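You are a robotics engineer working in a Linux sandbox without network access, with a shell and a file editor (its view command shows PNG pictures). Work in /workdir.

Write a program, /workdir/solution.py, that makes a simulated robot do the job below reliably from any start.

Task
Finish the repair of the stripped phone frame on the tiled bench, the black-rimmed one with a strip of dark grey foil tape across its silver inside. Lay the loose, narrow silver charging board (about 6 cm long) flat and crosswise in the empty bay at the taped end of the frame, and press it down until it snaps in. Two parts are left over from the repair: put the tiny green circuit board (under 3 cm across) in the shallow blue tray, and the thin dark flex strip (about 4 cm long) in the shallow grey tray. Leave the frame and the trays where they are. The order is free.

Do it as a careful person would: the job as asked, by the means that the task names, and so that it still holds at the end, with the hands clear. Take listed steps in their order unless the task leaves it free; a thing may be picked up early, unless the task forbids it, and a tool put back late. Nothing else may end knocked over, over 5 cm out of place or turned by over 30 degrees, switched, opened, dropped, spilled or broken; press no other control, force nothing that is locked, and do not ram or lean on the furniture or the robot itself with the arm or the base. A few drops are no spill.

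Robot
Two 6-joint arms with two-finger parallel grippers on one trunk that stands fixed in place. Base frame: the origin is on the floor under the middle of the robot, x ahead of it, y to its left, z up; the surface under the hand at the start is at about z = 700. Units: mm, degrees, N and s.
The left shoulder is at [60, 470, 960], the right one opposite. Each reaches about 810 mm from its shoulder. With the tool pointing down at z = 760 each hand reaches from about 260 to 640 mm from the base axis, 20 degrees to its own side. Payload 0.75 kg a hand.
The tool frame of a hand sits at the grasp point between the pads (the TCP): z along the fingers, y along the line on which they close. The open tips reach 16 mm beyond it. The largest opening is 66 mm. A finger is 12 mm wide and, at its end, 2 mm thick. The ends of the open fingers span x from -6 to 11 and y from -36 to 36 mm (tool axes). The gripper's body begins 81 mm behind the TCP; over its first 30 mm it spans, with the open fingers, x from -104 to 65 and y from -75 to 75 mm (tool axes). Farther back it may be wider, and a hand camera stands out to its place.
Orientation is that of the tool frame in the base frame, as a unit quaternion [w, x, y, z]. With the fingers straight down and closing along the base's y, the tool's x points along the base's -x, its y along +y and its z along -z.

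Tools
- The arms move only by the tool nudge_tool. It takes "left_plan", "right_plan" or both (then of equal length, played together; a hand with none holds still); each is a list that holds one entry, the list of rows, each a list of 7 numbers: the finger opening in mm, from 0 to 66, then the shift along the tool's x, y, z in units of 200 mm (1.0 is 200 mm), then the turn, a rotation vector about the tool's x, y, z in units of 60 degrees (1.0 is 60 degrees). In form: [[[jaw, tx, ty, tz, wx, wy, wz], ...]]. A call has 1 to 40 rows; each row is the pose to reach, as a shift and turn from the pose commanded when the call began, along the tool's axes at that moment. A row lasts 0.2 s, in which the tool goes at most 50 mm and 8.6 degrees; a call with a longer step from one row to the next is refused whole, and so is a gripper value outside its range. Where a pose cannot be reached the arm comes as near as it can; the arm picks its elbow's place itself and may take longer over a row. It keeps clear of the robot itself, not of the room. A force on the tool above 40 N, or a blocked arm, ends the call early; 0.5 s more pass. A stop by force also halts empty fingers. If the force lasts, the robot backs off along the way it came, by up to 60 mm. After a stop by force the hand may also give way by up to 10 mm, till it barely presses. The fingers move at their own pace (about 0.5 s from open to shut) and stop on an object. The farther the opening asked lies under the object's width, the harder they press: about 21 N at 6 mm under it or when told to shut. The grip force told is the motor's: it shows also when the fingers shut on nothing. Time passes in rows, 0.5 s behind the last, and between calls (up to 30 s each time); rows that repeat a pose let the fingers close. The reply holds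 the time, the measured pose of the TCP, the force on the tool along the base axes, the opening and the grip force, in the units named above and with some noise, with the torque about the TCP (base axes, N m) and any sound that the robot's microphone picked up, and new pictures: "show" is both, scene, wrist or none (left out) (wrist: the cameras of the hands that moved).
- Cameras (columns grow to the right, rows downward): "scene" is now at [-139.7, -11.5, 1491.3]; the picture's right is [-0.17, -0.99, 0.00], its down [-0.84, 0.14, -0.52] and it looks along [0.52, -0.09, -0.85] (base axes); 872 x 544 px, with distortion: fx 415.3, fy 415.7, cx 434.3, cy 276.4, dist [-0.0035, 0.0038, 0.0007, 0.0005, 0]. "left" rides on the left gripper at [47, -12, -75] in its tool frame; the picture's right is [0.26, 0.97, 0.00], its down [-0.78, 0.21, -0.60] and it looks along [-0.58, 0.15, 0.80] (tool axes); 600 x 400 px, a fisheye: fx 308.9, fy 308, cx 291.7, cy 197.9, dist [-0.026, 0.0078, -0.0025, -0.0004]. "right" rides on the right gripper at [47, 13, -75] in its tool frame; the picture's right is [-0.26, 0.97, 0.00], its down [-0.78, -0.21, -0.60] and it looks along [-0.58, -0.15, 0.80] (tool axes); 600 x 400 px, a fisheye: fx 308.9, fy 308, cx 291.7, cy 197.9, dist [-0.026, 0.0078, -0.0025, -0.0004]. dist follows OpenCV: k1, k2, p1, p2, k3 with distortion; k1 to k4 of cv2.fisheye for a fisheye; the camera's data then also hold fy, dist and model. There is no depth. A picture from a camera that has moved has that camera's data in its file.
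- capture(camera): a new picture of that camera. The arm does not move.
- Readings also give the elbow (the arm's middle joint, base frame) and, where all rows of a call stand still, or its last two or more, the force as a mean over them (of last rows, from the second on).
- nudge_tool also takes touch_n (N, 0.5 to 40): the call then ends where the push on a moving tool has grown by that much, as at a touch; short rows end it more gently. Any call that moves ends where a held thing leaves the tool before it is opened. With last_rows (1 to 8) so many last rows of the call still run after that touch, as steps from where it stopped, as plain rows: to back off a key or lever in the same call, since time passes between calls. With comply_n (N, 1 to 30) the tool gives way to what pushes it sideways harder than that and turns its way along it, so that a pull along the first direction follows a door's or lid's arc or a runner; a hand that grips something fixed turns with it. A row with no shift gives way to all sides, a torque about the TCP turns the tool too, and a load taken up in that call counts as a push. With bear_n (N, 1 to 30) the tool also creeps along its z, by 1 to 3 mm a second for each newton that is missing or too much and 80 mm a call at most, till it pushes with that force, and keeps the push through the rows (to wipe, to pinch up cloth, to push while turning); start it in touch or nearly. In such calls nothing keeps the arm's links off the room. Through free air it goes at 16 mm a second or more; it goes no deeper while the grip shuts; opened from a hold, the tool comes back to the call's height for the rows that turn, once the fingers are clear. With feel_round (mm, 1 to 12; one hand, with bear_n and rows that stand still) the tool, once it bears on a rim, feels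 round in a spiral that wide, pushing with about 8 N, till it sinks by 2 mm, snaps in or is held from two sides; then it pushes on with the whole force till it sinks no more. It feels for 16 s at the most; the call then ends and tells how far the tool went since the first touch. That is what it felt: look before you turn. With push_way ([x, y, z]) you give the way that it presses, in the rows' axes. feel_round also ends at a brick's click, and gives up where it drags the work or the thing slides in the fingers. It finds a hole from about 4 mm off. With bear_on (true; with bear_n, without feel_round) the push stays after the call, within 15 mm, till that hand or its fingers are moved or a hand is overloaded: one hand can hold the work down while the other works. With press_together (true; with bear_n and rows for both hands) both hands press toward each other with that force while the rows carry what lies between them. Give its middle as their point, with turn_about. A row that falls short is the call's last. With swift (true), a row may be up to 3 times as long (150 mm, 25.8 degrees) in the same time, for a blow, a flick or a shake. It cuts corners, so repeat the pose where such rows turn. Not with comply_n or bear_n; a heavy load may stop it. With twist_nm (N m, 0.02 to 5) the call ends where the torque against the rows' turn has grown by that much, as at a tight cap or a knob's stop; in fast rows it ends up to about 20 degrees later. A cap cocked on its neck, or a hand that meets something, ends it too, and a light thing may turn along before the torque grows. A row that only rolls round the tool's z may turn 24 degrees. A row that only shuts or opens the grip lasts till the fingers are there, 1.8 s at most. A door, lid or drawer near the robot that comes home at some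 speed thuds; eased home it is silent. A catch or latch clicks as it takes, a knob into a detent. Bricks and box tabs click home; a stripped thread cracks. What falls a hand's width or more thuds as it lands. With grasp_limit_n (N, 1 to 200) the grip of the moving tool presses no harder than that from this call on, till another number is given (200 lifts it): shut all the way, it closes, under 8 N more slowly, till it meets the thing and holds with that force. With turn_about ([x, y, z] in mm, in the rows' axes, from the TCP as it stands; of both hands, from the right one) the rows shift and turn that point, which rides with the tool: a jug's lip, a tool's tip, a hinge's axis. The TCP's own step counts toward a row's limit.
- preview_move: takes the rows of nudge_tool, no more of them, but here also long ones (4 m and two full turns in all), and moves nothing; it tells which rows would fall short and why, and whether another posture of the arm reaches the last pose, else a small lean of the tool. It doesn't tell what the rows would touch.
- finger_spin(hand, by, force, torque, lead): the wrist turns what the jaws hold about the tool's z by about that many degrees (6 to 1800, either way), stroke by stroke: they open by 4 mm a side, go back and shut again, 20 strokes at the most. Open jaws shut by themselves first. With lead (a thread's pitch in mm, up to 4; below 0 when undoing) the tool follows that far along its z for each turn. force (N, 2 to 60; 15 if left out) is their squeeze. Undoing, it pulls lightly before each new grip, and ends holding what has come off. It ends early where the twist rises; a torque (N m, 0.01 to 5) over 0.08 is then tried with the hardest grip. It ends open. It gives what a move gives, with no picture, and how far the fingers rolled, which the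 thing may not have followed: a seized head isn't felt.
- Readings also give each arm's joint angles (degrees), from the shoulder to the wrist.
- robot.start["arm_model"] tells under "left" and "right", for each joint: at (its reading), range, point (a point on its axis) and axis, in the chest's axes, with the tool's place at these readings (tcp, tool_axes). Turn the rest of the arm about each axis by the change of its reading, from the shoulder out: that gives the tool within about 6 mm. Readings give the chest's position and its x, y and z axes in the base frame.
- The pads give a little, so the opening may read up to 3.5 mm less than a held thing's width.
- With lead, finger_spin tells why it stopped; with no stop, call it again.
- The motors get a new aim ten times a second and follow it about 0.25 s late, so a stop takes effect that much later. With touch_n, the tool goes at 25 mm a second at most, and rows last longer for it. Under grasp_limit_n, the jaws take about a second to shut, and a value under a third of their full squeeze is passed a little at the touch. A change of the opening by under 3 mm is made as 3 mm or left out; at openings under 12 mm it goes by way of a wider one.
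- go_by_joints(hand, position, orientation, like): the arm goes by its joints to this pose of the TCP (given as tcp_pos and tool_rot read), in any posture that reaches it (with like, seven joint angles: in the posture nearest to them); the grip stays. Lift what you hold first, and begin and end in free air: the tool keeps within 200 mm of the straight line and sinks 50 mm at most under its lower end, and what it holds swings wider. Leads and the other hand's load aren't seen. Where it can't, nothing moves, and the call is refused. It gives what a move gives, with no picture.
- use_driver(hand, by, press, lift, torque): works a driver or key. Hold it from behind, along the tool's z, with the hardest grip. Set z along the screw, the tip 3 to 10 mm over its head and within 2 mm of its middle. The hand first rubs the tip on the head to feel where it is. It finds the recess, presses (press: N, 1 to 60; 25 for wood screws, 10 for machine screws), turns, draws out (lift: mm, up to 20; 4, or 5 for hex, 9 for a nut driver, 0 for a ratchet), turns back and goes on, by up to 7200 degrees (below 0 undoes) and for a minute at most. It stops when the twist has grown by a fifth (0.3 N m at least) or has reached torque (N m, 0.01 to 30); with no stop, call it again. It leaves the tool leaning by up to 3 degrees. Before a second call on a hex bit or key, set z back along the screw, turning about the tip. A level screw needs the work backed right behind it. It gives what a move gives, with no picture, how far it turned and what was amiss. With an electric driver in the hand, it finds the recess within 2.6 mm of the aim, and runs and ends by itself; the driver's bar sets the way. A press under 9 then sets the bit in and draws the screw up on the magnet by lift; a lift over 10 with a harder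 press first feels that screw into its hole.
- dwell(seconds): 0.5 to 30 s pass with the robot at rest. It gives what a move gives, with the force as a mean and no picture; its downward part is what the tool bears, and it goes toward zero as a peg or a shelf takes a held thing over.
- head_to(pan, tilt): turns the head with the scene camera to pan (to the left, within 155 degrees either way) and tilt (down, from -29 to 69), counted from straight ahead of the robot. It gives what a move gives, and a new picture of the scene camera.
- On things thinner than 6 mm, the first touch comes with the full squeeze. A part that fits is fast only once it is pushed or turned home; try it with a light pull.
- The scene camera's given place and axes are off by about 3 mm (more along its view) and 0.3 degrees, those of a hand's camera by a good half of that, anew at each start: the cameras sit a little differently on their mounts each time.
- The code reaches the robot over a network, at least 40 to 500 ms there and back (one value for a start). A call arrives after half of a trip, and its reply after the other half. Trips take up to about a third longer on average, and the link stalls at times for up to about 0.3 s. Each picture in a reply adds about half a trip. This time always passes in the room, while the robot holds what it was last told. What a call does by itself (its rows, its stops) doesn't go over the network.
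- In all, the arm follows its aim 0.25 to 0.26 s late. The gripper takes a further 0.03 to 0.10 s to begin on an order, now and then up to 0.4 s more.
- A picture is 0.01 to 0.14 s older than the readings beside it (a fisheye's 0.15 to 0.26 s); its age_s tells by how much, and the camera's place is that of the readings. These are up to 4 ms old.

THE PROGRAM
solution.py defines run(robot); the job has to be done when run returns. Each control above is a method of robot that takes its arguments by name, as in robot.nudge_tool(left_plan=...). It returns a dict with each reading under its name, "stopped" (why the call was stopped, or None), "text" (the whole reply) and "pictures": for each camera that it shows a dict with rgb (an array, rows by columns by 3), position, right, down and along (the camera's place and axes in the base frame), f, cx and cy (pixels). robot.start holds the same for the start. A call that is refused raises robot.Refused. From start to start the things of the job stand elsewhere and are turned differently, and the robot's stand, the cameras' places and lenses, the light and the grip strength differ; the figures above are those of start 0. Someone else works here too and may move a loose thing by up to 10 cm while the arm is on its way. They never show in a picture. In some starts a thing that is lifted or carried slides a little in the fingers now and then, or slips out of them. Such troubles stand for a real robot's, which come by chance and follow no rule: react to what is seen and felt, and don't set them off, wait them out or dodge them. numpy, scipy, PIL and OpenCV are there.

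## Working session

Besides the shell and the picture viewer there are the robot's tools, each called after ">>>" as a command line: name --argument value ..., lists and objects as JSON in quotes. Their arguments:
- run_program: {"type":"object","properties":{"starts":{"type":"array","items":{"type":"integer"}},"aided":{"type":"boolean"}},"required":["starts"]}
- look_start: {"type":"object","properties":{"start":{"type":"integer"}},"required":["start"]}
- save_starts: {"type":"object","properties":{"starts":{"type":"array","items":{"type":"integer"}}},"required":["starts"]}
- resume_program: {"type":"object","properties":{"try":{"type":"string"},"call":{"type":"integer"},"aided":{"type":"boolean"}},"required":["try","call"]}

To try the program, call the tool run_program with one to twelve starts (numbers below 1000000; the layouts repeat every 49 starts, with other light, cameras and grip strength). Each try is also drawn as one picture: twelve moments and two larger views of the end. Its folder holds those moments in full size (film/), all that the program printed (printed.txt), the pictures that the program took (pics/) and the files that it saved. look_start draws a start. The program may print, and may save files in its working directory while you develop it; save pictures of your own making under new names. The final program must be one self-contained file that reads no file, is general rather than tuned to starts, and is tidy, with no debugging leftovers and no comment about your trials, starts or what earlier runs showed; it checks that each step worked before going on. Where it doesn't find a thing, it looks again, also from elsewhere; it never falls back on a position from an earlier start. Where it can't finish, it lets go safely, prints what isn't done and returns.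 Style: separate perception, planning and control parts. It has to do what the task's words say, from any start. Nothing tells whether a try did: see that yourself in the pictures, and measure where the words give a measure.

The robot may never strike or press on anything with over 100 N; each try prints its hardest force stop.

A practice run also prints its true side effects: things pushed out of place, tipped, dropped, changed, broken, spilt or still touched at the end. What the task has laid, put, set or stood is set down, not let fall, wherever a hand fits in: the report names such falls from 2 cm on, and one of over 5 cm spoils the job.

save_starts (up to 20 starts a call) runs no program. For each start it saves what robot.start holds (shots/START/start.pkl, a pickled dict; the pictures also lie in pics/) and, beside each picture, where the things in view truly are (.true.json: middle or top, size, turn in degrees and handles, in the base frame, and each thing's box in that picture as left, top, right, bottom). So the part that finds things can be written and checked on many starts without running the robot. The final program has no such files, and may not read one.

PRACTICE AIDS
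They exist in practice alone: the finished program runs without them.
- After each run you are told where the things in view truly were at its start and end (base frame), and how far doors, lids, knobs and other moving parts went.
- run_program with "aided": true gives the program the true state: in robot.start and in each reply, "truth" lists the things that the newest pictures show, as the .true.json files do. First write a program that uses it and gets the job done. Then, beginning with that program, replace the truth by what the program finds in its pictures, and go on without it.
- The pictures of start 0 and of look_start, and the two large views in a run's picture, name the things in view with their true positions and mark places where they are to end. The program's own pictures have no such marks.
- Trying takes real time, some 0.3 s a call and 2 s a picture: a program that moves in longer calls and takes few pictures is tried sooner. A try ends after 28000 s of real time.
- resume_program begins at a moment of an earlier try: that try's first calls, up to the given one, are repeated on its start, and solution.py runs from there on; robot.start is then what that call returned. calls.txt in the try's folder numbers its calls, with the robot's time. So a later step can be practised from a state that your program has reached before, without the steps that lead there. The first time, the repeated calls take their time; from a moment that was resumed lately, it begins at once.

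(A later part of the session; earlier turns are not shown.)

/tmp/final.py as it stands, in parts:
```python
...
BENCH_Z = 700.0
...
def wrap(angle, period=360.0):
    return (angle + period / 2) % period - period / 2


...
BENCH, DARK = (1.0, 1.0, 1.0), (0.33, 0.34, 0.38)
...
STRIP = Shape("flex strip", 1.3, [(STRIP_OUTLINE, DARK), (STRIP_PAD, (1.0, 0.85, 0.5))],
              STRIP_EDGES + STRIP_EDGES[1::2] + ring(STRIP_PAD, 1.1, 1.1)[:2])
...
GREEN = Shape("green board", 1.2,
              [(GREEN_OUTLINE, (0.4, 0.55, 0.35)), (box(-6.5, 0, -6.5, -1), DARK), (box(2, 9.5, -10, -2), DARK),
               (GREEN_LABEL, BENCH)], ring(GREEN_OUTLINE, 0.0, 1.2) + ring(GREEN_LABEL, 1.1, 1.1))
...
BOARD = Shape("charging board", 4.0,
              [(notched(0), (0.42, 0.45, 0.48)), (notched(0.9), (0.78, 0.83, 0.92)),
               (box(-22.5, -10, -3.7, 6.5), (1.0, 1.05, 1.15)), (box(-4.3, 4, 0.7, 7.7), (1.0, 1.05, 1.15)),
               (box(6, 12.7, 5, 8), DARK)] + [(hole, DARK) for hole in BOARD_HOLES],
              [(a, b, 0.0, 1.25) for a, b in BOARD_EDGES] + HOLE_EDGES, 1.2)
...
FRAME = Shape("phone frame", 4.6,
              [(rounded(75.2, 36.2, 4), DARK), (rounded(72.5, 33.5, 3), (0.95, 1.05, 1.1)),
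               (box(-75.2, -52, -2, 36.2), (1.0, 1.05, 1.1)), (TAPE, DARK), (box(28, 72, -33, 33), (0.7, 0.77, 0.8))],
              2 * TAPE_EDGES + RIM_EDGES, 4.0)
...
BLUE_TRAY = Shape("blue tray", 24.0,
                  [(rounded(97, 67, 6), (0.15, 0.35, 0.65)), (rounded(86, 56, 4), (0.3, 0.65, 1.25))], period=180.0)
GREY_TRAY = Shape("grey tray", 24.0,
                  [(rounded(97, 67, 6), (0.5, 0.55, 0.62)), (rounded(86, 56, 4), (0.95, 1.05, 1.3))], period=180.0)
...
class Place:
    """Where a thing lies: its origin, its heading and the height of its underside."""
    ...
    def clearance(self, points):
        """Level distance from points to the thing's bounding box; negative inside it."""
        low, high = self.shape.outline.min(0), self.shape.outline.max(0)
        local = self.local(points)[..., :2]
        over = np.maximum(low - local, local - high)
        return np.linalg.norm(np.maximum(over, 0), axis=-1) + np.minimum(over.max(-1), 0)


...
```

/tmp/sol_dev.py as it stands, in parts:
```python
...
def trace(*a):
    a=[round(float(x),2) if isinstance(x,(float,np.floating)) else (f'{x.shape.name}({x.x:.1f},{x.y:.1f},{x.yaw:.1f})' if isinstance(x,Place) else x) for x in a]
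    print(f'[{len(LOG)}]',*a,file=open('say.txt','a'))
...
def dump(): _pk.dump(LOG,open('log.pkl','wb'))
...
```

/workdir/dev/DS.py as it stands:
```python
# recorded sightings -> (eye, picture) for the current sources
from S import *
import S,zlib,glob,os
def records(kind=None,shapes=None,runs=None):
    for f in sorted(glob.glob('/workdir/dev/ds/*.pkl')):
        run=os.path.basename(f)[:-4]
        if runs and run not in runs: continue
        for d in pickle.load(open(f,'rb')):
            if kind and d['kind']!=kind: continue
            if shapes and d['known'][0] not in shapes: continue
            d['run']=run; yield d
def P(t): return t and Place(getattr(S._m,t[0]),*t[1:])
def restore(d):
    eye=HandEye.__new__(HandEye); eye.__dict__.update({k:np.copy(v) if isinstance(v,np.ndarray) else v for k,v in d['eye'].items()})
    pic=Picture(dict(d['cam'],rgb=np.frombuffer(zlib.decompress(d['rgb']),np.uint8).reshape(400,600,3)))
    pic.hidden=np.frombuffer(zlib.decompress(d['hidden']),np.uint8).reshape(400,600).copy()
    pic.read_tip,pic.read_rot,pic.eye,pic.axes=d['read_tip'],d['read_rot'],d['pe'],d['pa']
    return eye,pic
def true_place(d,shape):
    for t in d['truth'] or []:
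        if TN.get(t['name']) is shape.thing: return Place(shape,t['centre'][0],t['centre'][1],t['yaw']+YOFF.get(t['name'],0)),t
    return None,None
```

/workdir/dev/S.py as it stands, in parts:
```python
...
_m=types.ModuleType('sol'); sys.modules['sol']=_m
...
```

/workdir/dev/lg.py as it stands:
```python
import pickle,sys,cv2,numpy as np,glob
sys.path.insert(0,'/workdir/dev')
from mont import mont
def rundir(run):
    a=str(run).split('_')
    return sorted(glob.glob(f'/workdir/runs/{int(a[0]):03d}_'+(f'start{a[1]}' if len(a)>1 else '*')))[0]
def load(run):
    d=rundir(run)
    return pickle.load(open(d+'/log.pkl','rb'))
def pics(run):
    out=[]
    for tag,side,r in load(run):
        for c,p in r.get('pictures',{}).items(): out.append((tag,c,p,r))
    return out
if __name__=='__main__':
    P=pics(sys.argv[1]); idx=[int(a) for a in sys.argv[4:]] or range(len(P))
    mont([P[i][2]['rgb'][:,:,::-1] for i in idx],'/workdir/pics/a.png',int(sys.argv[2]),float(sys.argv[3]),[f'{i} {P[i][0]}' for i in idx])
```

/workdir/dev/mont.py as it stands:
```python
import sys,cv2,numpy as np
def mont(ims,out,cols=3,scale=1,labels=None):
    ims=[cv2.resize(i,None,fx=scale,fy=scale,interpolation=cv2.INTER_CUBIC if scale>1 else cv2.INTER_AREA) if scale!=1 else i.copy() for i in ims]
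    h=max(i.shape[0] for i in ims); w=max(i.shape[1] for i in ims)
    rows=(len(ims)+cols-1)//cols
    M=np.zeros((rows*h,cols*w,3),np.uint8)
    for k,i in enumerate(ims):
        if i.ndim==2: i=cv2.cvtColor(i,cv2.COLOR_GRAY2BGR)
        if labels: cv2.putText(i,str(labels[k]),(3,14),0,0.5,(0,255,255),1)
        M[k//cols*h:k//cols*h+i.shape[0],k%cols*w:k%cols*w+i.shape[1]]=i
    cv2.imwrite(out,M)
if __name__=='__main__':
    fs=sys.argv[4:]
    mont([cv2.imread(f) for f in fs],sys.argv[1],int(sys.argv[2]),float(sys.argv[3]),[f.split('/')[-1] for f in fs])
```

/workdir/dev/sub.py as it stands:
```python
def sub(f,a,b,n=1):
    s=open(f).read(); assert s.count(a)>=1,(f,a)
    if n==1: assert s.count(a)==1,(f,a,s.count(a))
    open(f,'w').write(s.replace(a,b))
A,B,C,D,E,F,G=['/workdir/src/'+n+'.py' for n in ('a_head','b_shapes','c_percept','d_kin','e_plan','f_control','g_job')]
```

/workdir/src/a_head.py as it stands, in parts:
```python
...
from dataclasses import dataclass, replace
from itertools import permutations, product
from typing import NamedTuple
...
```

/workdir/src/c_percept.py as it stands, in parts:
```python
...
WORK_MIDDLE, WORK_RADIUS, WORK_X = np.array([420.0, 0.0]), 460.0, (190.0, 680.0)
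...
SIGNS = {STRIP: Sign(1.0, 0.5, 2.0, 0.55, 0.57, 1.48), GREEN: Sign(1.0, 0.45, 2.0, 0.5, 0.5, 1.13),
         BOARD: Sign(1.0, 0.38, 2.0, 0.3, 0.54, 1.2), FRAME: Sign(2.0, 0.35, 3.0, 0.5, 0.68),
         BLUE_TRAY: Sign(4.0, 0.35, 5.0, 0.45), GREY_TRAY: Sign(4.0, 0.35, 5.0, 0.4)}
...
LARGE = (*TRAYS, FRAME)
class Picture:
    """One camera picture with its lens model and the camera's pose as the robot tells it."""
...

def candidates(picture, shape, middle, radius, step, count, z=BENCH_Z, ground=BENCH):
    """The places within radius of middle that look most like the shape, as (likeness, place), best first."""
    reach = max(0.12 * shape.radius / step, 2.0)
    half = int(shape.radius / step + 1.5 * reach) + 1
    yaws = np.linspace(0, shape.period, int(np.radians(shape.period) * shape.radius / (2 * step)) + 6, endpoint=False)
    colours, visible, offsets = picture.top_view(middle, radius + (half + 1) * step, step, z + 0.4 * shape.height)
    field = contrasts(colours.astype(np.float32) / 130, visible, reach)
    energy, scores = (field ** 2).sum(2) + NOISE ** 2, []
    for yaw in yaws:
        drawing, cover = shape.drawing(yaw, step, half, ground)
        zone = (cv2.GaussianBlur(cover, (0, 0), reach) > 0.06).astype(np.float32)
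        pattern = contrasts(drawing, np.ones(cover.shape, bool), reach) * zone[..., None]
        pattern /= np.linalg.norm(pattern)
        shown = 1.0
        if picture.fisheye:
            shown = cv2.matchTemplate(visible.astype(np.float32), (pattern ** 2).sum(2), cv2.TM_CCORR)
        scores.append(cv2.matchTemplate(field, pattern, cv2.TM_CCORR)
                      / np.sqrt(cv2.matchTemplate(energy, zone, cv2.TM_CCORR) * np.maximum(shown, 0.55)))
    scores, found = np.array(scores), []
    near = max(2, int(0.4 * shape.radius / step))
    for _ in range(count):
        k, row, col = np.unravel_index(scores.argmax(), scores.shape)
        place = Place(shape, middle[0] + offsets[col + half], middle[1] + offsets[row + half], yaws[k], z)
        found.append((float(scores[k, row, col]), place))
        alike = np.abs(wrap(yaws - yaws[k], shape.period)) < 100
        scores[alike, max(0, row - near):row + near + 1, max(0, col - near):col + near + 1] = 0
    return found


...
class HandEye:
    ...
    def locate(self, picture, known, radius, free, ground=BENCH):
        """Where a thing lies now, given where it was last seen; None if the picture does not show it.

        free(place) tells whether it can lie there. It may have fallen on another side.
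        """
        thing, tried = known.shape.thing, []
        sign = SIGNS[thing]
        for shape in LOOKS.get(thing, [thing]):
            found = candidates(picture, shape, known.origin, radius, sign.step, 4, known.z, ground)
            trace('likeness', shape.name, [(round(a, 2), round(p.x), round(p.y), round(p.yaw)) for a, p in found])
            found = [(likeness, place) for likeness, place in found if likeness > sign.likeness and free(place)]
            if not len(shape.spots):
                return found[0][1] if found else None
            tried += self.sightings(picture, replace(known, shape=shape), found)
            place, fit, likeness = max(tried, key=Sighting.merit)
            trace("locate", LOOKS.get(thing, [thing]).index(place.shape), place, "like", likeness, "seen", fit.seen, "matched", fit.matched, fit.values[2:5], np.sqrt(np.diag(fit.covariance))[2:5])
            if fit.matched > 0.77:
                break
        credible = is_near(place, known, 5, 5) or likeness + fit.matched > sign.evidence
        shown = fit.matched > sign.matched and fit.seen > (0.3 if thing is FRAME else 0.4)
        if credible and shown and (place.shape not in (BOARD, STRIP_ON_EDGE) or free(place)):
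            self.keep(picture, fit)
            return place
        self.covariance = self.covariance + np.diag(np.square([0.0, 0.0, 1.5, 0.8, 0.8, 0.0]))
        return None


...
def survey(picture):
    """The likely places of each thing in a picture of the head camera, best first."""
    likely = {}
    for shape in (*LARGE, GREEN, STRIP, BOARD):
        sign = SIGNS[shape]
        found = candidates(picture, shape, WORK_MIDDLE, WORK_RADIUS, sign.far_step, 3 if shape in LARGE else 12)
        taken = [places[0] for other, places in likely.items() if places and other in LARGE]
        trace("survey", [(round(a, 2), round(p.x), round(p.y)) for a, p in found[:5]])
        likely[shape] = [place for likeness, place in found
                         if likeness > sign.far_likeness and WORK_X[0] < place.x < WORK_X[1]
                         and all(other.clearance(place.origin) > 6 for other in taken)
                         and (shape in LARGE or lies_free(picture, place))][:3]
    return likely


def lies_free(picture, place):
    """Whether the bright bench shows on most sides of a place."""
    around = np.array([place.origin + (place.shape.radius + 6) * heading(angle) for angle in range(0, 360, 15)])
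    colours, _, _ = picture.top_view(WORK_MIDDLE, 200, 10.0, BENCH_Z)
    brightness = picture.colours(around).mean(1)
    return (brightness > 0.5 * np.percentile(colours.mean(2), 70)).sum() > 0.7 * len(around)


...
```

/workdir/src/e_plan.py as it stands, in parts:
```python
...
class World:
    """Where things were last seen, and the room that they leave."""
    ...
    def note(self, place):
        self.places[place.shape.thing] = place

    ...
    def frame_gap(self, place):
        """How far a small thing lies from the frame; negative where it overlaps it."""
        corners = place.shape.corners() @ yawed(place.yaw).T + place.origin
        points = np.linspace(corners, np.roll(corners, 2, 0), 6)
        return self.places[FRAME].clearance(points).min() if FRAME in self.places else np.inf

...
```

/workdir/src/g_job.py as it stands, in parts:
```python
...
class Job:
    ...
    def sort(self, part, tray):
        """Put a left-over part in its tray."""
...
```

```bash
cd /workdir; grep -E 'survey|likeness|locate|TROUBLE|saw|found' runs/054_start119/say.txt | grep -v 'edge likeness' | sed -e 's/np.float64(\([^)]*\))/\1/g' | awk -F'[][]' '$2<=34' | cut -c1-190 | head -60; cat dev/v1.py
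```

```text
[6] survey [(0.75, 480, 255), (0.4, 440, -240), (0.4, 460, 205)]
[6] survey [(0.72, 440, -240), (0.55, 475, 255), (0.4, 135, -380)]
[6] survey [(0.67, 399, 45), (0.58, 852, 252), (0.57, 852, 177)]
[6] survey [(0.75, 348, 260), (0.5, 348, 260), (0.44, 534, -184), (0.43, 762, 240), (0.4, 348, 260)]
[6] survey [(0.81, 308, -202), (0.78, 300, -202), (0.76, 36, 458), (0.76, 438, 72), (0.76, 434, -10)]
[6] survey [(0.47, 522, 182), (0.44, 522, 184), (0.44, 536, 220), (0.43, 560, 280), (0.43, 554, 330)]
[7] survey [(0.75, 480, 255), (0.4, 440, -240), (0.4, 460, 205)]
[7] survey [(0.72, 440, -240), (0.55, 475, 255), (0.4, 135, -380)]
[7] survey [(0.67, 399, 45), (0.58, 852, 252), (0.57, 852, 177)]
[7] survey [(0.76, 348, 260), (0.5, 348, 260), (0.45, 534, -184), (0.41, 762, 240), (0.41, 700, 388)]
[7] survey [(0.81, 308, -202), (0.79, 300, -202), (0.77, 36, 458), (0.75, 438, 66), (0.75, 364, 14)]
[7] survey [(0.47, 522, 182), (0.45, 522, 184), (0.43, 560, 280), (0.43, 494, 354), (0.43, 532, 210)]
[8] survey [(0.76, 480, 255), (0.4, 460, 205), (0.4, 440, -240)]
[8] survey [(0.73, 440, -240), (0.56, 475, 255), (0.41, 885, 150)]
[8] survey [(0.67, 399, 45), (0.56, 852, 252), (0.53, 852, 177)]
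[8] survey [(0.76, 348, 260), (0.48, 348, 260), (0.41, 534, -186), (0.4, 656, 278), (0.4, 762, 240)]
[8] survey [(0.78, 38, 452), (0.77, 78, -452), (0.76, 134, -452), (0.76, 364, -6), (0.76, 438, 74)]
[8] survey [(0.48, 522, 182), (0.48, 522, 182), (0.45, 552, 258), (0.45, 536, 218), (0.45, 530, 202)]
[10] likeness charging board [(0.39, 377, -433, 178), (0.38, 347, -432, 182), (0.37, 362, -432, 0), (0.37, 355, -447, 0)]
[10] locate 0 charging board(377.0,-433.3,179.6) like 0.39 seen 0.46 matched 0.31 [-0.07  0.1  -0.15] [5.87 2.61 3.14]
[10] likeness charging board [(0.44, 375, -432, 178), (0.42, 347, -431, 182), (0.42, 361, -431, 0), (0.41, 358, -232, 281)]
[10] locate 0 charging board(360.4,-231.5,281.4) like 0.41 seen 1.0 matched 0.46 [-0.07  1.13  0.06] [5.74 2.45 1.86]
[12] likeness charging board [(0.35, 511, -438, 0), (0.34, 385, -450, 357), (0.34, 528, -440, 175), (0.33, 407, -437, 182)]
[12] locate 0 charging board(480.0,-320.0,0.0) like 0.38 seen 1.0 matched 0.0 [0. 0. 0.] [6.85 3.6  3.6 ]
[12] likeness charging board [(0.39, 510, -437, 0), (0.39, 526, -438, 178), (0.39, 536, -271, 192), (0.39, 407, -450, 0)]
[12] locate 0 charging board(510.0,-437.2,-0.6) like 0.39 seen 0.54 matched 0.45 [-0.1   0.13  0.17] [6.67 2.59 3.47]
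[14] likeness charging board [(0.34, 286, -198, 7), (0.34, 233, -157, 271), (0.33, 233, -173, 274), (0.33, 233, -167, 93)]
[14] locate 0 charging board(300.0,-160.5,-0.1) like 0.38 seen 1.0 matched 0.01 [ 0.13  0.19 -0.03] [7.67 3.23 3.96]
[14] likeness charging board [(0.39, 416, -151, 192), (0.39, 386, -157, 192), (0.37, 358, -252, 281), (0.37, 361, -267, 281)]
[14] locate 0 charging board(419.8,-148.5,191.5) like 0.39 seen 1.0 matched 0.35 [ 8.32  1.65 -3.97] [4.55 3.16 1.07]
[16] likeness charging board [(0.4, 522, -291, 189), (0.4, 576, -283, 189), (0.38, 559, -285, 10), (0.37, 522, -291, 10)]
[16] locate 0 charging board(485.7,-157.3,8.2) like 0.38 seen 1.0 matched 0.35 [ 7.64 -0.03  0.07] [3.1  3.13 2.7 ]
[16] likeness charging board [(0.48, 513, -291, 189), (0.46, 514, -291, 7), (0.45, 528, -289, 189), (0.44, 558, -284, 10)]
[16] locate 0 charging board(513.1,-284.4,8.6) like 0.48 seen 1.0 matched 0.49 [-3.79  1.2   3.96] [7.32 2.22 2.48]
[18] likeness charging board [(0.44, 177, -19, 326), (0.41, 408, 107, 3), (0.38, 411, -13, 103), (0.37, 373, 19, 89)]
[18] locate 0 charging board(177.4,-18.4,326.3) like 0.44 seen 0.46 matched 0.51 [-0.04 -0.28  0.19] [9.26 3.92 4.33]
[20] likeness charging board [(0.42, 430, 23, 267), (0.41, 431, 36, 264), (0.41, 375, 34, 89), (0.4, 429, 20, 89)]
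[20] locate 0 charging board(480.0,0.0,0.0) like 0.38 seen 1.0 matched 0.0 [0. 0. 0.] [9.69 4.73 4.73]
[20] likeness phone frame [(0.52, 403, 53, 269), (0.47, 401, 23, 89), (0.33, 401, 19, 269), (0.28, 403, 57, 89)]
[20] locate 0 phone frame(398.4,55.8,268.1) like 0.52 seen 0.3 matched 1.0 [2.1  0.4  3.17] [1.5  1.18 1.23]
[20] saw phone frame(398.4,55.8,268.1) err(-0.6,10.8,0)
[24] likeness charging board [(0.49, 415, 183, 158), (0.43, 429, 177, 158), (0.41, 235, 226, 264), (0.4, 426, 178, 336)]
[24] locate 0 charging board(235.1,226.9,267.1) like 0.41 seen 0.4 matched 0.37 [ 2.   -0.16  0.31] [5.67 2.83 2.81]
[26] likeness charging board [(0.46, 403, 88, 175), (0.46, 403, 88, 357), (0.43, 422, 86, 175), (0.42, 416, 87, 357)]
[26] locate 0 charging board(484.1,158.2,1.3) like 0.38 seen 1.0 matched 0.1 [ 3.13 -0.19 -1.13] [3.78 2.71 1.89]
[26] likeness charging board [(0.5, 589, 291, 65), (0.47, 589, 291, 243), (0.45, 419, 167, 336), (0.43, 405, 173, 158)]
[26] locate 0 charging board(423.3,172.0,336.5) like 0.45 seen 0.93 matched 0.32 [-7.19 -0.22  1.51] [1.64 2.73 3.01]
[26] likeness phone frame [(0.68, 396, 52, 266), (0.38, 396, 52, 86), (0.0, 372, 30, 0), (0.0, 372, 30, 0)]
[26] locate 0 phone frame(394.1,48.9,265.7) like 0.68 seen 0.72 matched 0.83 [-10.14  -2.96   0.31] [1.04 0.24 0.36]
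[26] saw phone frame(394.1,48.9,265.7) err(-4.9,3.9,-2)
[29] likeness charging board [(0.42, 235, 441, 267), (0.37, 234, 428, 267), (0.36, 232, 415, 264), (0.33, 201, 307, 312)]
[29] locate 0 charging board(235.9,439.5,267.7) like 0.42 seen 0.35 matched 0.8 [-9.87 -2.88  0.31] [2.67 0.99 1.05]
[32] likeness charging board [(0.37, 551, 378, 243), (0.34, 584, 405, 271), (0.29, 524, 245, 247), (0.28, 544, 359, 7)]
[32] locate 0 charging board(480.2,330.0,-1.9) like 0.38 seen 1.0 matched 0.02 [-10.2   -3.6    0.33] [3.98 1.55 1.64]
[32] likeness charging board [(0.5, 386, 234, 247), (0.49, 393, 251, 247), (0.49, 425, 325, 247), (0.49, 406, 281, 247)]
[32] locate 0 charging board(385.5,229.3,246.6) like 0.5 seen 1.0 matched 0.35 [-9.74 -2.94  0.23] [3.8  1.42 1.64]
[32] TROUBLE Trouble('the charging board is nowhere to be seen')
import pickle,sys,numpy as np,cv2
L=pickle.load(open(sys.argv[1]+'/log.pkl','rb'))
ims=[]
for i in map(int,sys.argv[2:]):
    r=L[i-1][2]
    for k,p in r.get('pictures',{}).items():
        im=cv2.resize(np.asarray(p['rgb']),(600,400)).copy(); cv2.putText(im,str(i),(5,20),0,0.7,(255,0,0),2); ims.append(im)
while len(ims)%3: ims.append(np.zeros_like(ims[0]))
cv2.imwrite('/tmp/v.png',np.vstack([np.hstack(ims[i:i+3]) for i in range(0,len(ims),3)])[...,::-1])
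```

```bash
cd /workdir/dev; python3 v1.py ../runs/054_start119 6 18 20 24 26 29; python3 - <<'E'
import cv2
a=cv2.imread('/workdir/runs/054_start119/pics/006_scene.png')
cv2.imwrite('/tmp/s.png',cv2.resize(a[200:380,270:520],None,fx=4,fy=4,interpolation=cv2.INTER_CUBIC))
E
grep -E 'survey|saw|found|TROUBLE|PLAN' ../runs/043_start21/say.txt | sed -e 's/np.float64(\([^)]*\))/\1/g' | head -14 | cut -c1-170
```

```text
[6] survey [(0.72, 490, 255), (0.39, 470, 205), (0.37, 510, 305)]
[6] survey [(0.67, 450, -245), (0.53, 485, 255), (0.4, 480, -370)]
[6] survey [(0.64, 408, 39), (0.59, 861, 249), (0.56, 861, 174)]
[6] survey [(0.76, 354, 256), (0.48, 354, 256), (0.41, 562, -292), (0.4, 772, 236), (0.4, 826, 408)]
[6] survey [(0.83, 314, -208), (0.8, 308, -208), (0.77, 42, 454), (0.76, 42, 454), (0.76, 372, 26)]
[6] survey [(0.48, 528, 178), (0.46, 530, 180), (0.44, 536, 196), (0.44, 560, 258), (0.43, 502, 350)]
[7] survey [(0.73, 490, 255), (0.39, 470, 205), (0.37, 510, 305)]
[7] survey [(0.67, 450, -245), (0.54, 485, 255), (0.4, 480, -370)]
[7] survey [(0.64, 408, 39), (0.58, 861, 249), (0.55, 861, 174)]
[7] survey [(0.76, 354, 256), (0.46, 354, 256), (0.4, 542, -190), (0.39, 852, -324), (0.39, 822, 406)]
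[7] survey [(0.83, 314, -208), (0.8, 308, -208), (0.76, 372, 18), (0.75, 372, 28), (0.75, 42, 454)]
[7] survey [(0.48, 528, 178), (0.47, 530, 180), (0.44, 536, 196), (0.44, 562, 264), (0.44, 502, 350)]
[8] survey [(0.76, 490, 255), (0.39, 470, 205), (0.38, 450, -245)]
[8] survey [(0.71, 450, -245), (0.56, 485, 255), (0.39, 390, -255)]
```

View /tmp/v.png

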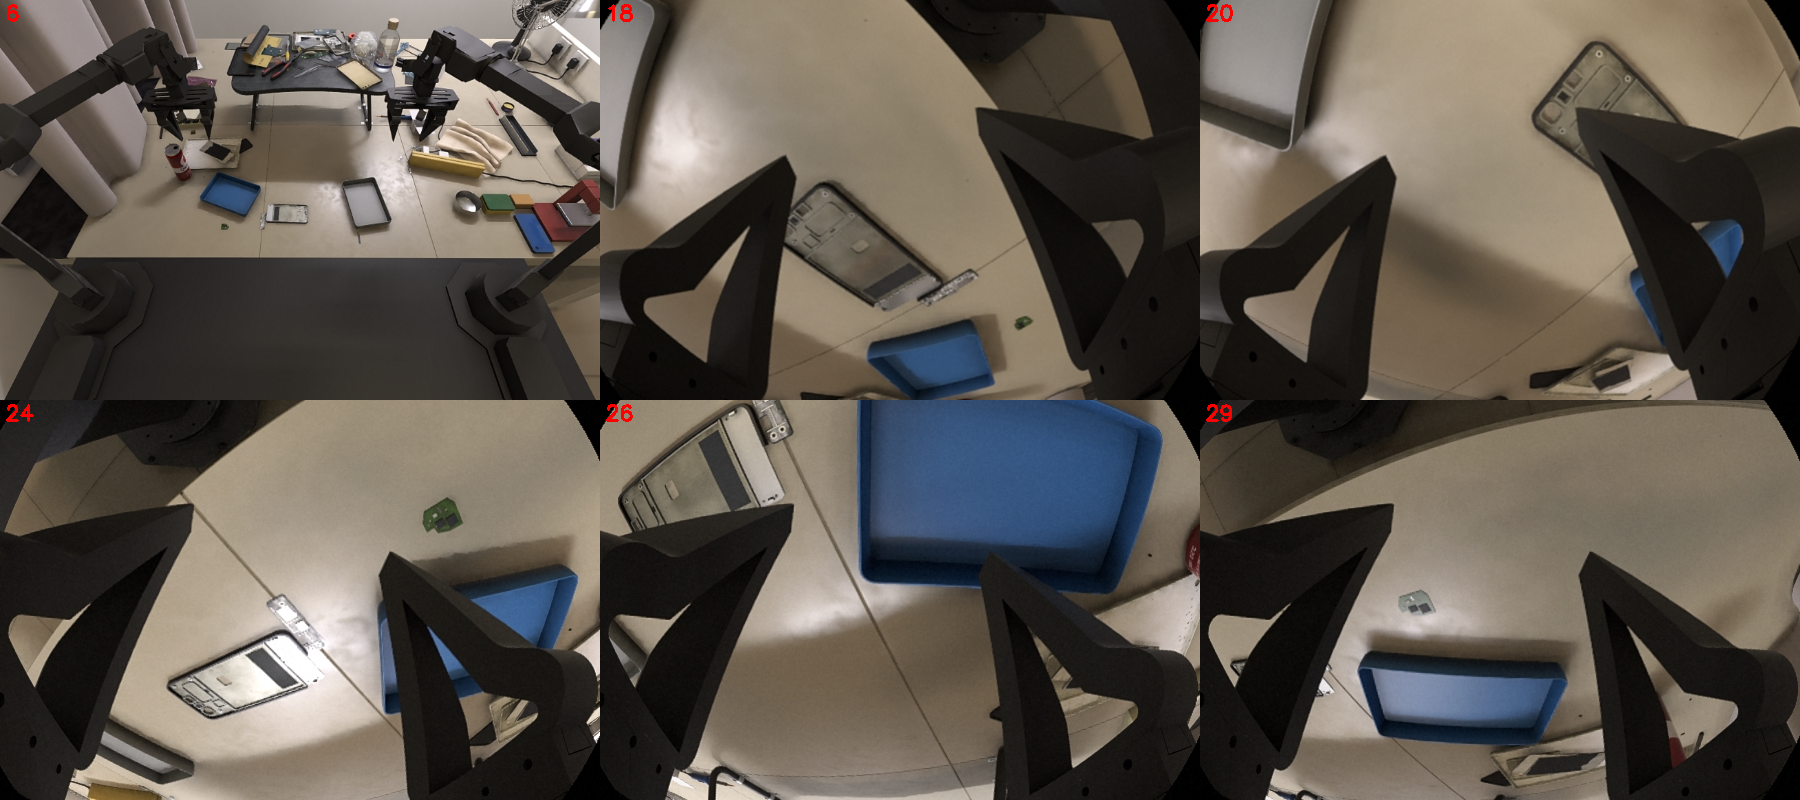

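View /tmp/s.png

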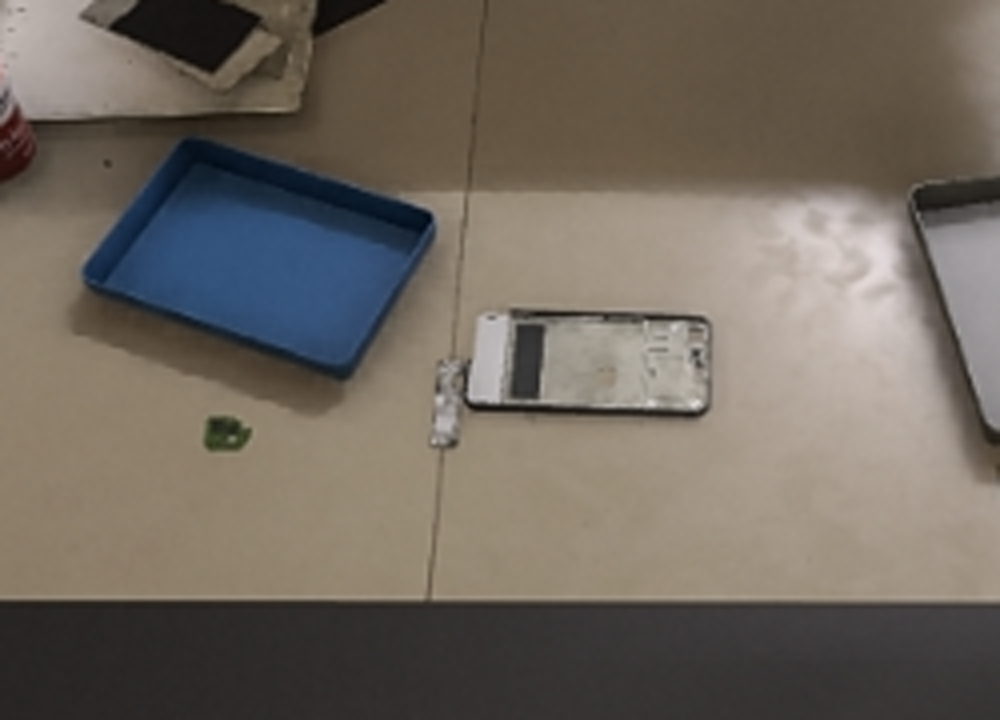

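```bash
cd /workdir/dev; cat t22.py | head -50; cat main.py; ls ../runs | wc -l; ls ../shots | wc -l
```

```text
# regression of locate on all recorded part sightings: prints only changes and failures
from DS import *
import collections
last=[]
S._m.trace=lambda *a: last.append(a) if a[0]=='locate' else None
n=collections.Counter(); ims=[]; labels=[]
for d in records('locate',[x for x in dir(S._m) if x.startswith(tuple(sys.argv[1].split(',')))],sys.argv[2:]):
    eye,pic=restore(d); known=P(d['known']); got=P(d['got']); last.clear()
    T,t=true_place(d,known.shape); fr=true_place(d,FRAME)[0]
    q=eye.locate(pic,known,d['radius'],lambda p:not(fr and fr.clearance(p.origin)<2),d['ground'])
    there=bool(T) and distance(T,known)<d['radius']+10 and not(fr and fr.clearance(T.origin)<0) and abs(t['foot_top_z'][0]-known.z)<1.5 and pic.shows(pic.pixels(T.origin[None]))[0]
    def kind(p):
        if not p: return 'lost' if there else 'none'
        if not T or distance(T,p)>25: return 'FALSE'
        if (p.shape is p.shape.thing)!=(t['tilt']<45): return 'SIDE'
        return 'ok' if t['tilt']>45 or abs(wrap(p.yaw-T.yaw))<15 else 'FLIP'
    a,b=kind(got),kind(q); n[known.shape.thing.name,a,b]+=1
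    if b not in('ok','none') or (a=='ok' and (not q or distance(q,got)>1.5)):
        l=last[-1]
        print(d['run'],d['call'],known.shape.name[:5],'r',d['radius'],'h%.0f'%(pic.eye[2]-700),a,'->',b,'v',l[1],'like %.2f seen %.2f m %.2f'%(l[4],l[6],l[8]),'d %.1f'%distance(l[2],T) if T else '', 'tilt',t and t['tilt'],flush=True)
for k in sorted(n): print(k,n[k])
def run(robot):
    robot=Spy(robot)
    try: work(robot)
    finally: dump()
180
20
```

```bash
cd /workdir/dev; cat DS.py; cat S.py 2>/dev/null | head -20; ls ds* data* 2>/dev/null | head -5; du -sh ../runs; ls ../runs | awk -F_ '{print $1}' | uniq -c | tail -22 | tr '\n' ' '
```

```text
# recorded sightings -> (eye, picture) for the current sources
from S import *
import S,zlib,glob,os
def records(kind=None,shapes=None,runs=None):
    for f in sorted(glob.glob('/workdir/dev/ds/*.pkl')):
        run=os.path.basename(f)[:-4]
        if runs and run not in runs: continue
        for d in pickle.load(open(f,'rb')):
            if kind and d['kind']!=kind: continue
            if shapes and d['known'][0] not in shapes: continue
            d['run']=run; yield d
def P(t): return t and Place(getattr(S._m,t[0]),*t[1:])
def restore(d):
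    eye=HandEye.__new__(HandEye); eye.__dict__.update({k:np.copy(v) if isinstance(v,np.ndarray) else v for k,v in d['eye'].items()})
    pic=Picture(dict(d['cam'],rgb=np.frombuffer(zlib.decompress(d['rgb']),np.uint8).reshape(400,600,3)))
    pic.hidden=np.frombuffer(zlib.decompress(d['hidden']),np.uint8).reshape(400,600).copy()
    pic.read_tip,pic.read_rot,pic.eye,pic.axes=d['read_tip'],d['read_rot'],d['pe'],d['pa']
    return eye,pic
def true_place(d,shape):
    for t in d['truth'] or []:
        if TN.get(t['name']) is shape.thing: return Place(shape,t['centre'][0],t['centre'][1],t['yaw']+YOFF.get(t['name'],0)),t
    return None,None
# offline access to the sources
import sys,glob,pickle
sys.path.insert(0,'/workdir/dev')
import types
_m=types.ModuleType('sol'); sys.modules['sol']=_m
_src=''.join(open(f).read() for f in sorted(glob.glob('/workdir/src/[a-z]_*.py')))
exec(compile(_src,'/workdir/dev/_all.py','exec'),_m.__dict__); open('/workdir/dev/_all.py','w').write(_src)
_m.trace=lambda *a:None
from sol import *
from lg import load,rundir,pics
from mont import mont
np.set_printoptions(precision=2,suppress=True,linewidth=220)
def truth(r,name):
    for t in r.get('truth',[]):
        if t['name']==name: return t
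def draw(pic,place,col=(0,0,255),im=None,s=1):
    if im is None: im=cv2.resize(pic.rgb[:,:,::-1],None,fx=s,fy=s,interpolation=cv2.INTER_CUBIC)
    pts,_=place.shape.edges(place.local(pic.eye))
    px=pic.pixels(pts@yawed(place.yaw).T+place.origin)
    for p,ok in zip(px,pic.shows(px)):
ds:
37_10.pkl
37_11.pkl
37_13.pkl
37_5.pkl
8.9G	../runs
      1 033       1 034       4 035       3 036       6 037       8 038       2 039       3 040      10 041      10 042      10 043       6 044       6 045       5 046       6 047       8 048       8 049       8 050       1 051       1 052      12 053      11 054 
```

```bash
cd /workdir/dev; cat > t60a.py <<'E'
import pickle,glob,os
out=[]
for d in sorted(glob.glob('/workdir/runs/0[45]*_start*')):
    f=d+'/log.pkl'
    if not os.path.exists(f): continue
    L=pickle.load(open(f,'rb'))
    n=0
    for name,kw,r in L[:12]:
        if name=='head_to' and r.get('truth'):
            out.append((os.path.basename(d),kw['pan'],r['pictures']['scene'],r['truth'])); break
pickle.dump(out,open('ov.pkl','wb')); print(len(out))
E
python3 t60a.py
cat > t60.py <<'E'
from S import *
import S,time
TN2={'black flex strip':STRIP,'small circuit board':GREEN,'charging board':BOARD,'stripped phone frame':FRAME,'blue board tray':BLUE_TRAY,'grey scrap tray':GREY_TRAY}
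import collections
n=collections.Counter(); t0=time.time()
D=pickle.load(open('ov.pkl','rb'))
k=int(sys.argv[1]) if len(sys.argv)>1 else None
for i,(run,pan,pic,tr) in enumerate(D):
    if k is not None and i%2!=k: continue
    lk=S._m.survey(Picture(pic))
    for t in tr:
        s=TN2.get(t['name'])
        if s is None: continue
        ranks=[j for j,p in enumerate(lk[s]) if np.hypot(p.x-t['centre'][0],p.y-t['centre'][1])<30]
        r=ranks[0] if ranks else -1
        n[s.name,r]+=1
        if r!=0: print(run,s.name,'rank',r,[(round(p.x),round(p.y)) for p in lk[s]],t['centre'][:2],flush=True)
print(sorted(n.items()),time.time()-t0)
E
(OMP_NUM_THREADS=1 timeout 570 python3 t60.py 0 > /tmp/a0.txt &  OMP_NUM_THREADS=1 timeout 570 python3 t60.py 1 > /tmp/a1.txt; wait); cat /tmp/a0.txt /tmp/a1.txt | cut -c1-250
```

```text
100
Still running in the background as job /tmp/bash_jobs.1000/fe208c3afa8f (pid 18442).
```

```bash
cat /tmp/a0.txt /tmp/a1.txt | cut -c1-250
```

```text
054_start119 charging board rank -1 [] [370.0, 130.0]
[(('blue tray', 0), 50), (('charging board', -1), 1), (('charging board', 0), 49), (('flex strip', 0), 50), (('green board', 0), 50), (('grey tray', 0), 50), (('phone frame', 0), 50)] 560.2366101741791
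043_start21 charging board rank -1 [] [370.0, 130.0]
054_start106 flex strip rank -1 [] [340.0, -128.0]
```

```bash
cd /workdir; cp -r src src_v6; cd dev; cat > e1.py <<'E'
from sub import *
sub(C,'''def candidates(picture, shape, middle, radius, step, count, z=BENCH_Z, ground=BENCH):
    """The places within radius of middle that look most like the shape, as (likeness, place), best first."""''',
'''def candidates(picture, shape, middle, radius, step, least, z=BENCH_Z, ground=BENCH):
    """The places within radius of middle that look more like the shape than least: (likeness, place), best first."""''')
sub(C,'''    scores, found = np.array(scores), []
    near = max(2, int(0.4 * shape.radius / step))
    for _ in range(count):
        k, row, col = np.unravel_index(scores.argmax(), scores.shape)
        place = Place(shape, middle[0] + offsets[col + half], middle[1] + offsets[row + half], yaws[k], z)
        found.append((float(scores[k, row, col]), place))
        alike = np.abs(wrap(yaws - yaws[k], shape.period)) < 100
        scores[alike, max(0, row - near):row + near + 1, max(0, col - near):col + near + 1] = 0
    return found
''','''    scores, near = np.array(scores), max(2, int(0.4 * shape.radius / step))
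    cells = np.argwhere(scores > least)
    for k, row, col in cells[np.argsort(-scores[scores > least])]:
        if scores[k, row, col] > least:
            place = Place(shape, middle[0] + offsets[col + half], middle[1] + offsets[row + half], yaws[k], z)
            yield float(scores[k, row, col]), place
            alike = np.abs(wrap(yaws - yaws[k], shape.period)) < 100
            scores[alike, max(0, row - near):row + near + 1, max(0, col - near):col + near + 1] = 0
''')
sub(C,'''            found = candidates(picture, shape, known.origin, radius, sign.step, 4, known.z, ground)
            trace('likeness', shape.name, [(round(a, 2), round(p.x), round(p.y), round(p.yaw)) for a, p in found])
            found = [(likeness, place) for likeness, place in found if likeness > sign.likeness and free(place)]
''','''            found = candidates(picture, shape, known.origin, radius, sign.step, sign.likeness, known.z, ground)
            found = list(islice(((likeness, place) for likeness, place in found if free(place)), 4))
            trace('likeness', shape.name, [(round(a, 2), round(p.x), round(p.y), round(p.yaw)) for a, p in found])
''')
sub(C,'''        found = candidates(picture, shape, WORK_MIDDLE, WORK_RADIUS, sign.far_step, 3 if shape in LARGE else 12)
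        taken = [places[0] for other, places in likely.items() if places and other in LARGE]
        trace("survey", [(round(a, 2), round(p.x), round(p.y)) for a, p in found[:5]])
        likely[shape] = [place for likeness, place in found
                         if likeness > sign.far_likeness and WORK_X[0] < place.x < WORK_X[1]
                         and all(other.clearance(place.origin) > 6 for other in taken)
                         and (shape in LARGE or lies_free(picture, place))][:3]
''','''        taken = [places[0] for other, places in likely.items() if places and other in LARGE]
        found = (place for _, place in candidates(picture, shape, WORK_MIDDLE, WORK_RADIUS, sign.far_step, sign.far_likeness)
                 if WORK_X[0] < place.x < WORK_X[1] and all(other.clearance(place.origin) > 6 for other in taken))
        likely[shape] = list(islice((place for place in found if shape in LARGE or lies_free(picture, place)), 3))
        trace("survey", [(round(p.x), round(p.y)) for p in likely[shape]])
''')
sub(A,'from itertools import permutations, product','from itertools import islice, permutations, product')
E
python3 e1.py; cat > t61.py <<'E'
from S import *
import S,time
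D=pickle.load(open('ov.pkl','rb'))
for run,pan,pic,tr in D:
    if run in sys.argv[1:]:
        t0=time.time(); p=Picture(pic); lk=S._m.survey(p); print(run,time.time()-t0)
        for s in (GREEN,STRIP,BOARD): print('  ',s.name,[(round(p.x),round(p.y),round(p.yaw)) for p in lk[s]])
        for s,nm in ((BOARD,'charging board'),(STRIP,'black flex strip')):
            T=[t for t in tr if t['name']==nm][0]['centre']
            print('  true',T,[(round(a,2),round(q.x),round(q.y),round(q.yaw),round(lk[FRAME][0].clearance(q.origin)),S._m.lies_free(p,q)) for a,q in list(S._m.candidates(p,s,np.array(T),16,2.0,0.1))[:3]])
E
python3 t61.py 054_start119 043_start21 054_start106 053_start106
```

```text
043_start21 9.514440059661865
   green board [(354, 256, 87)]
   flex strip [(314, -208, 180), (308, -208, 0), (318, -208, 0)]
   charging board [(598, -452, 170), (378, 124, 0), (364, 8, 268)]
  true [370.0, 130.0, 702.0] [(0.36, 378, 124, 0, 9, np.True_), (0.3, 354, 112, 92, 19, np.True_), (0.28, 384, 112, 170, -3, np.True_)]
  true [307.0, -201.0, 701.0] [(0.85, 315, -209, 180, 182, np.True_), (0.76, 307, -209, 0, 185, np.True_), (0.67, 317, -209, 0, 182, np.True_)]
053_start106 9.806666851043701
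   green board [(310, 194, 22)]
   flex strip [(340, -128, 270), (340, -136, 90), (546, -448, 0)]
   charging board [(370, 132, 0), (534, -308, 39), (532, -310, 223)]
  true [370.0, 130.0, 702.0] [(0.54, 370, 132, 0, 115, np.True_), (0.28, 386, 148, 203, 124, np.True_), (0.26, 388, 132, 0, 108, np.True_)]
  true [340.0, -128.0, 701.0] [(0.77, 340, -128, 270, 70, np.True_), (0.72, 340, -136, 90, 77, np.True_), (0.66, 338, -126, 99, 70, np.True_)]
054_start106 9.659181833267212
   green board [(310, 194, 22)]
   flex strip [(340, -130, 270), (340, -136, 90), (550, -448, 0)]
   charging board [(370, 132, 0), (534, -308, 39), (532, -310, 216)]
  true [370.0, 130.0, 702.0] [(0.54, 370, 132, 0, 115, np.True_), (0.31, 388, 146, 190, 121, np.True_), (0.31, 352, 132, 177, 122, np.True_)]
  true [340.0, -128.0, 701.0] [(0.73, 340, -130, 270, 72, np.True_), (0.7, 340, -136, 90, 77, np.True_), (0.68, 338, -126, 99, 70, np.True_)]
054_start119 9.839516878128052
   green board [(348, 260, 87)]
   flex strip [(308, -202, 180), (300, -202, 0), (310, -202, 0)]
   charging board [(444, 66, 92), (372, 128, 0), (462, -454, 0)]
  true [370.0, 130.0, 702.0] [(0.34, 372, 128, 0, 7, np.True_), (0.3, 388, 146, 209, 26, np.True_), (0.29, 352, 130, 177, 15, np.True_)]
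  true [307.0, -201.0, 701.0] [(0.88, 307, -203, 180, 182, np.True_), (0.8, 301, -203, 0, 184, np.True_), (0.69, 311, -203, 0, 181, np.True_)]
```

```bash
cd /workdir/dev; cat > t62.py <<'E'
from S import *
import S,time
from itertools import islice
D=pickle.load(open('ov.pkl','rb')); k=int(sys.argv[1]); out=[]
NM={STRIP:'black flex strip',GREEN:'small circuit board',BOARD:'charging board',FRAME:'stripped phone frame',BLUE_TRAY:'blue board tray',GREY_TRAY:'grey scrap tray'}
for i,(run,pan,pic,tr) in enumerate(D):
    if i%2!=k: continue
    p=Picture(pic); taken=[]
    for s in (*LARGE,GREEN,STRIP,BOARD):
        sign=SIGNS[s]; T=[t for t in tr if t['name']==NM[s]][0]['centre']
        f=((a,q) for a,q in S._m.candidates(p,s,WORK_MIDDLE,WORK_RADIUS,sign.far_step,0.25) if WORK_X[0]<q.x<WORK_X[1] and all(o.clearance(q.origin)>4 for o in taken) and (s in LARGE or S._m.lies_free(p,q)))
        f=list(islice(f,6))
        if s in LARGE: taken.append(f[0][1])
        out.append((run,s.name,[(a,q.x,q.y,np.hypot(q.x-T[0],q.y-T[1])) for a,q in f]))
    pickle.dump(out,open(f'/tmp/o{k}.pkl','wb'))
E
(OMP_NUM_THREADS=1 python3 t62.py 0 &  OMP_NUM_THREADS=1 python3 t62.py 1; wait); python3 - <<'E'
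import pickle,numpy as np
o=pickle.load(open('/tmp/o0.pkl','rb'))+pickle.load(open('/tmp/o1.pkl','rb'))
for nm in sorted({a[1] for a in o}):
    t=[max([c[0] for c in a[2] if c[3]<35]+[0]) for a in o if a[1]==nm]; f=[max([c[0] for c in a[2] if c[3]>=35]+[0]) for a in o if a[1]==nm]
    print(nm,'true',np.round(np.sort(t)[:8],2),np.median(t).round(2),'false',np.round(np.sort(f)[-6:],2),np.median(f).round(2))
for a in o:
    if a[2][0][3]>=35: print(a[0],a[1],np.round(a[2],2).tolist())
E
```

```text
blue tray true [0.67 0.68 0.68 0.68 0.69 0.69 0.7  0.7 ] 0.72 false [0.41 0.41 0.41 0.42 0.42 0.45] 0.38
charging board true [0.34 0.35 0.39 0.39 0.41 0.43 0.43 0.45] 0.48 false [0.4  0.4  0.41 0.41 0.41 0.42] 0.37
flex strip true [0.76 0.76 0.77 0.77 0.77 0.78 0.78 0.78] 0.82 false [0.68 0.69 0.69 0.69 0.69 0.69] 0.65
green board true [0.63 0.66 0.66 0.67 0.67 0.67 0.67 0.68] 0.74 false [0.45 0.45 0.46 0.46 0.46 0.47] 0.4
grey tray true [0.54 0.56 0.56 0.56 0.56 0.58 0.58 0.59] 0.65 false [0.4  0.4  0.41 0.41 0.41 0.41] 0.36
phone frame true [0.66 0.67 0.67 0.69 0.71 0.73 0.73 0.73] 0.76 false [0.65 0.65 0.65 0.65 0.65 0.65] 0.62
048_start30 charging board [[0.36, 412.0, 8.0, 122.26], [0.35, 428.0, 136.0, 10.0], [0.34, 406.0, 86.0, 46.17], [0.34, 410.0, 34.0, 96.52], [0.33, 408.0, 58.0, 72.99], [0.33, 498.0, 12.0, 141.45]]
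054_start119 charging board [[0.37, 548.0, -266.0, 434.17], [0.37, 542.0, -236.0, 404.4], [0.36, 544.0, -248.0, 416.12], [0.36, 444.0, 66.0, 97.84], [0.34, 372.0, 128.0, 2.83], [0.34, 544.0, -250.0, 417.94]]Traceback (most recent call last):
  File "/workdir/dev/t62.py", line 10, in <module>
    sign=SIGNS[s]; T=[t for t in tr if t['name']==NM[s]][0]['centre']
                     ~~~~~~~~~~~~~~~~~~~~~~~~~~~~~~~~~~~^^^
IndexError: list index out of range
```

```bash
cd /workdir; grep -E 'saw|found|TROUBLE|PLAN|track|grip|\] down|SOUND' runs/043_start21/say.txt | sed -e 's/np.float64(\([^)]*\))/\1/g' | head -24 | cut -c1-190; python3 - <<'E'
# gap between board and frame at the start in all layouts seen
import pickle,numpy as np,sys
sys.path.insert(0,'/workdir/dev')
from S import *
D=pickle.load(open('/workdir/dev/ov.pkl','rb')); seen={}
for run,pan,pic,tr in D:
    g=lambda n:[t for t in tr if t['name']==n]
    if g('charging board') and g('stripped phone frame'):
        b,f=g('charging board')[0],g('stripped phone frame')[0]
        w=World(); w.note(Place(FRAME,*f['centre'][:2],f['yaw']))
        seen[int(run.split('start')[1])%49]=round(float(w.frame_gap(Place(BOARD,*b['centre'][:2],b['yaw']+90))),1)
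print(sorted(seen.items(),key=lambda a:a[1]))
E
```

```text
[20] track None
[26] track (array([ 0.13, -0.44, -0.7 ,  2.24,  1.54, -0.21]), 0.5511811023622047, 0.8)
[29] track (array([ 1.13, -1.12, -3.55,  1.1 , -1.13, -0.34]), 1.0, 0.6929133858267716)
[29] found charging board(370.3,128.9,-2.4) ['err(0.3,-1.1,-2)', 'err(0.3,-1.1,-2)']
[29] PLAN 1.71 False Hold(side='left', grip=Grip(x=0.0, y=4.0, z=1.3, yaw=90.0, width=8.2, depth=2.7, cost=0.0, flip_cost=20.0, play=6.5), flip=0.0, lean=0) charging board(400.0,105.4,355.5)
[31] saw charging board(371.0,127.8,-2.1) err(1.0,-2.2,-2)
[33] saw phone frame(396.2,48.1,265.7) err(-2.8,3.1,-2)
[33] track (array([ 0.04,  1.06, -2.55, -0.11, -0.48, -0.42]), 1.0, 0.7874015748031497)
[33] saw charging board(370.6,128.4,-2.4) err(0.6,-1.6,-2)
[35] saw phone frame(387.1,49.0,265.7) err(-11.9,4.0,-2)
[35] track (array([ 0.2 ,  0.89, -2.81,  0.4 , -0.11, -0.34]), 0.8188976377952756, 0.7788461538461539)
[35] saw charging board(370.3,128.8,-2.3) err(0.3,-1.2,-2)
[36] down [0.17 0.2  0.04] [-0.05  0.11  0.09] [-2.88  3.    3.43]
[41] grip 1.8 0.4 T(371.0,130.0,702.0,y0,t0)
[43] TROUBLE Trouble('the fingers do not hold the charging board')
[52] found charging board(371.9,131.6,-2.8) ['err(-0.1,1.6,-3)', 'err(1.9,1.6,-3)']
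[52] PLAN 1.65 False Hold(side='left', grip=Grip(x=0.0, y=4.0, z=1.3, yaw=90.0, width=8.2, depth=2.7, cost=0.0, flip_cost=20.0, play=6.5), flip=0.0, lean=0) charging board(391.7,111.3,355.7)
[54] saw charging board(373.0,128.6,-2.3) err(1.0,-1.4,-2)
[56] saw charging board(372.7,128.9,357.6) err(0.7,-1.1,-2)
[58] saw charging board(372.2,128.8,357.6) err(0.2,-1.2,-2)
[59] down [ 0.84 -0.08 -0.27] [-0.07 -0.12 -0.15] [-1.13  2.05  3.33]
[64] grip 7.7 17.4 T(373.0,130.0,702.0,y0,t0)
[65] grip 7.7 17.4 T(373.0,129.0,715.0,y0,t0)
[66] track (array([ 0.13,  0.14,  0.43,  0.37,  0.3 , -0.  ]), 0.7716535433070866, 0.7653061224489796)
[(21, 0.6), (30, 1.9), (33, 7.5), (36, 7.7), (18, 9.8), (15, 12.7), (13, 14.7), (35, 28.4), (0, 30.6), (2, 32.3), (1, 33.0), (27, 33.8), (7, 36.1), (4, 39.1), (22, 44.1), (28, 44.6), (11, 47.1), (5, 49.4), (29, 50.5), (31, 55.6), (23, 56.5), (25, 63.0), (38, 64.2), (6, 67.2), (9, 70.5), (10, 70.6), (17, 70.8), (34, 72.4), (12, 73.3), (26, 74.1), (20, 78.8), (14, 80.3), (3, 91.4), (8, 94.0), (32, 97.5), (16, 112.8), (37, 117.7), (24, 123.1)]
```

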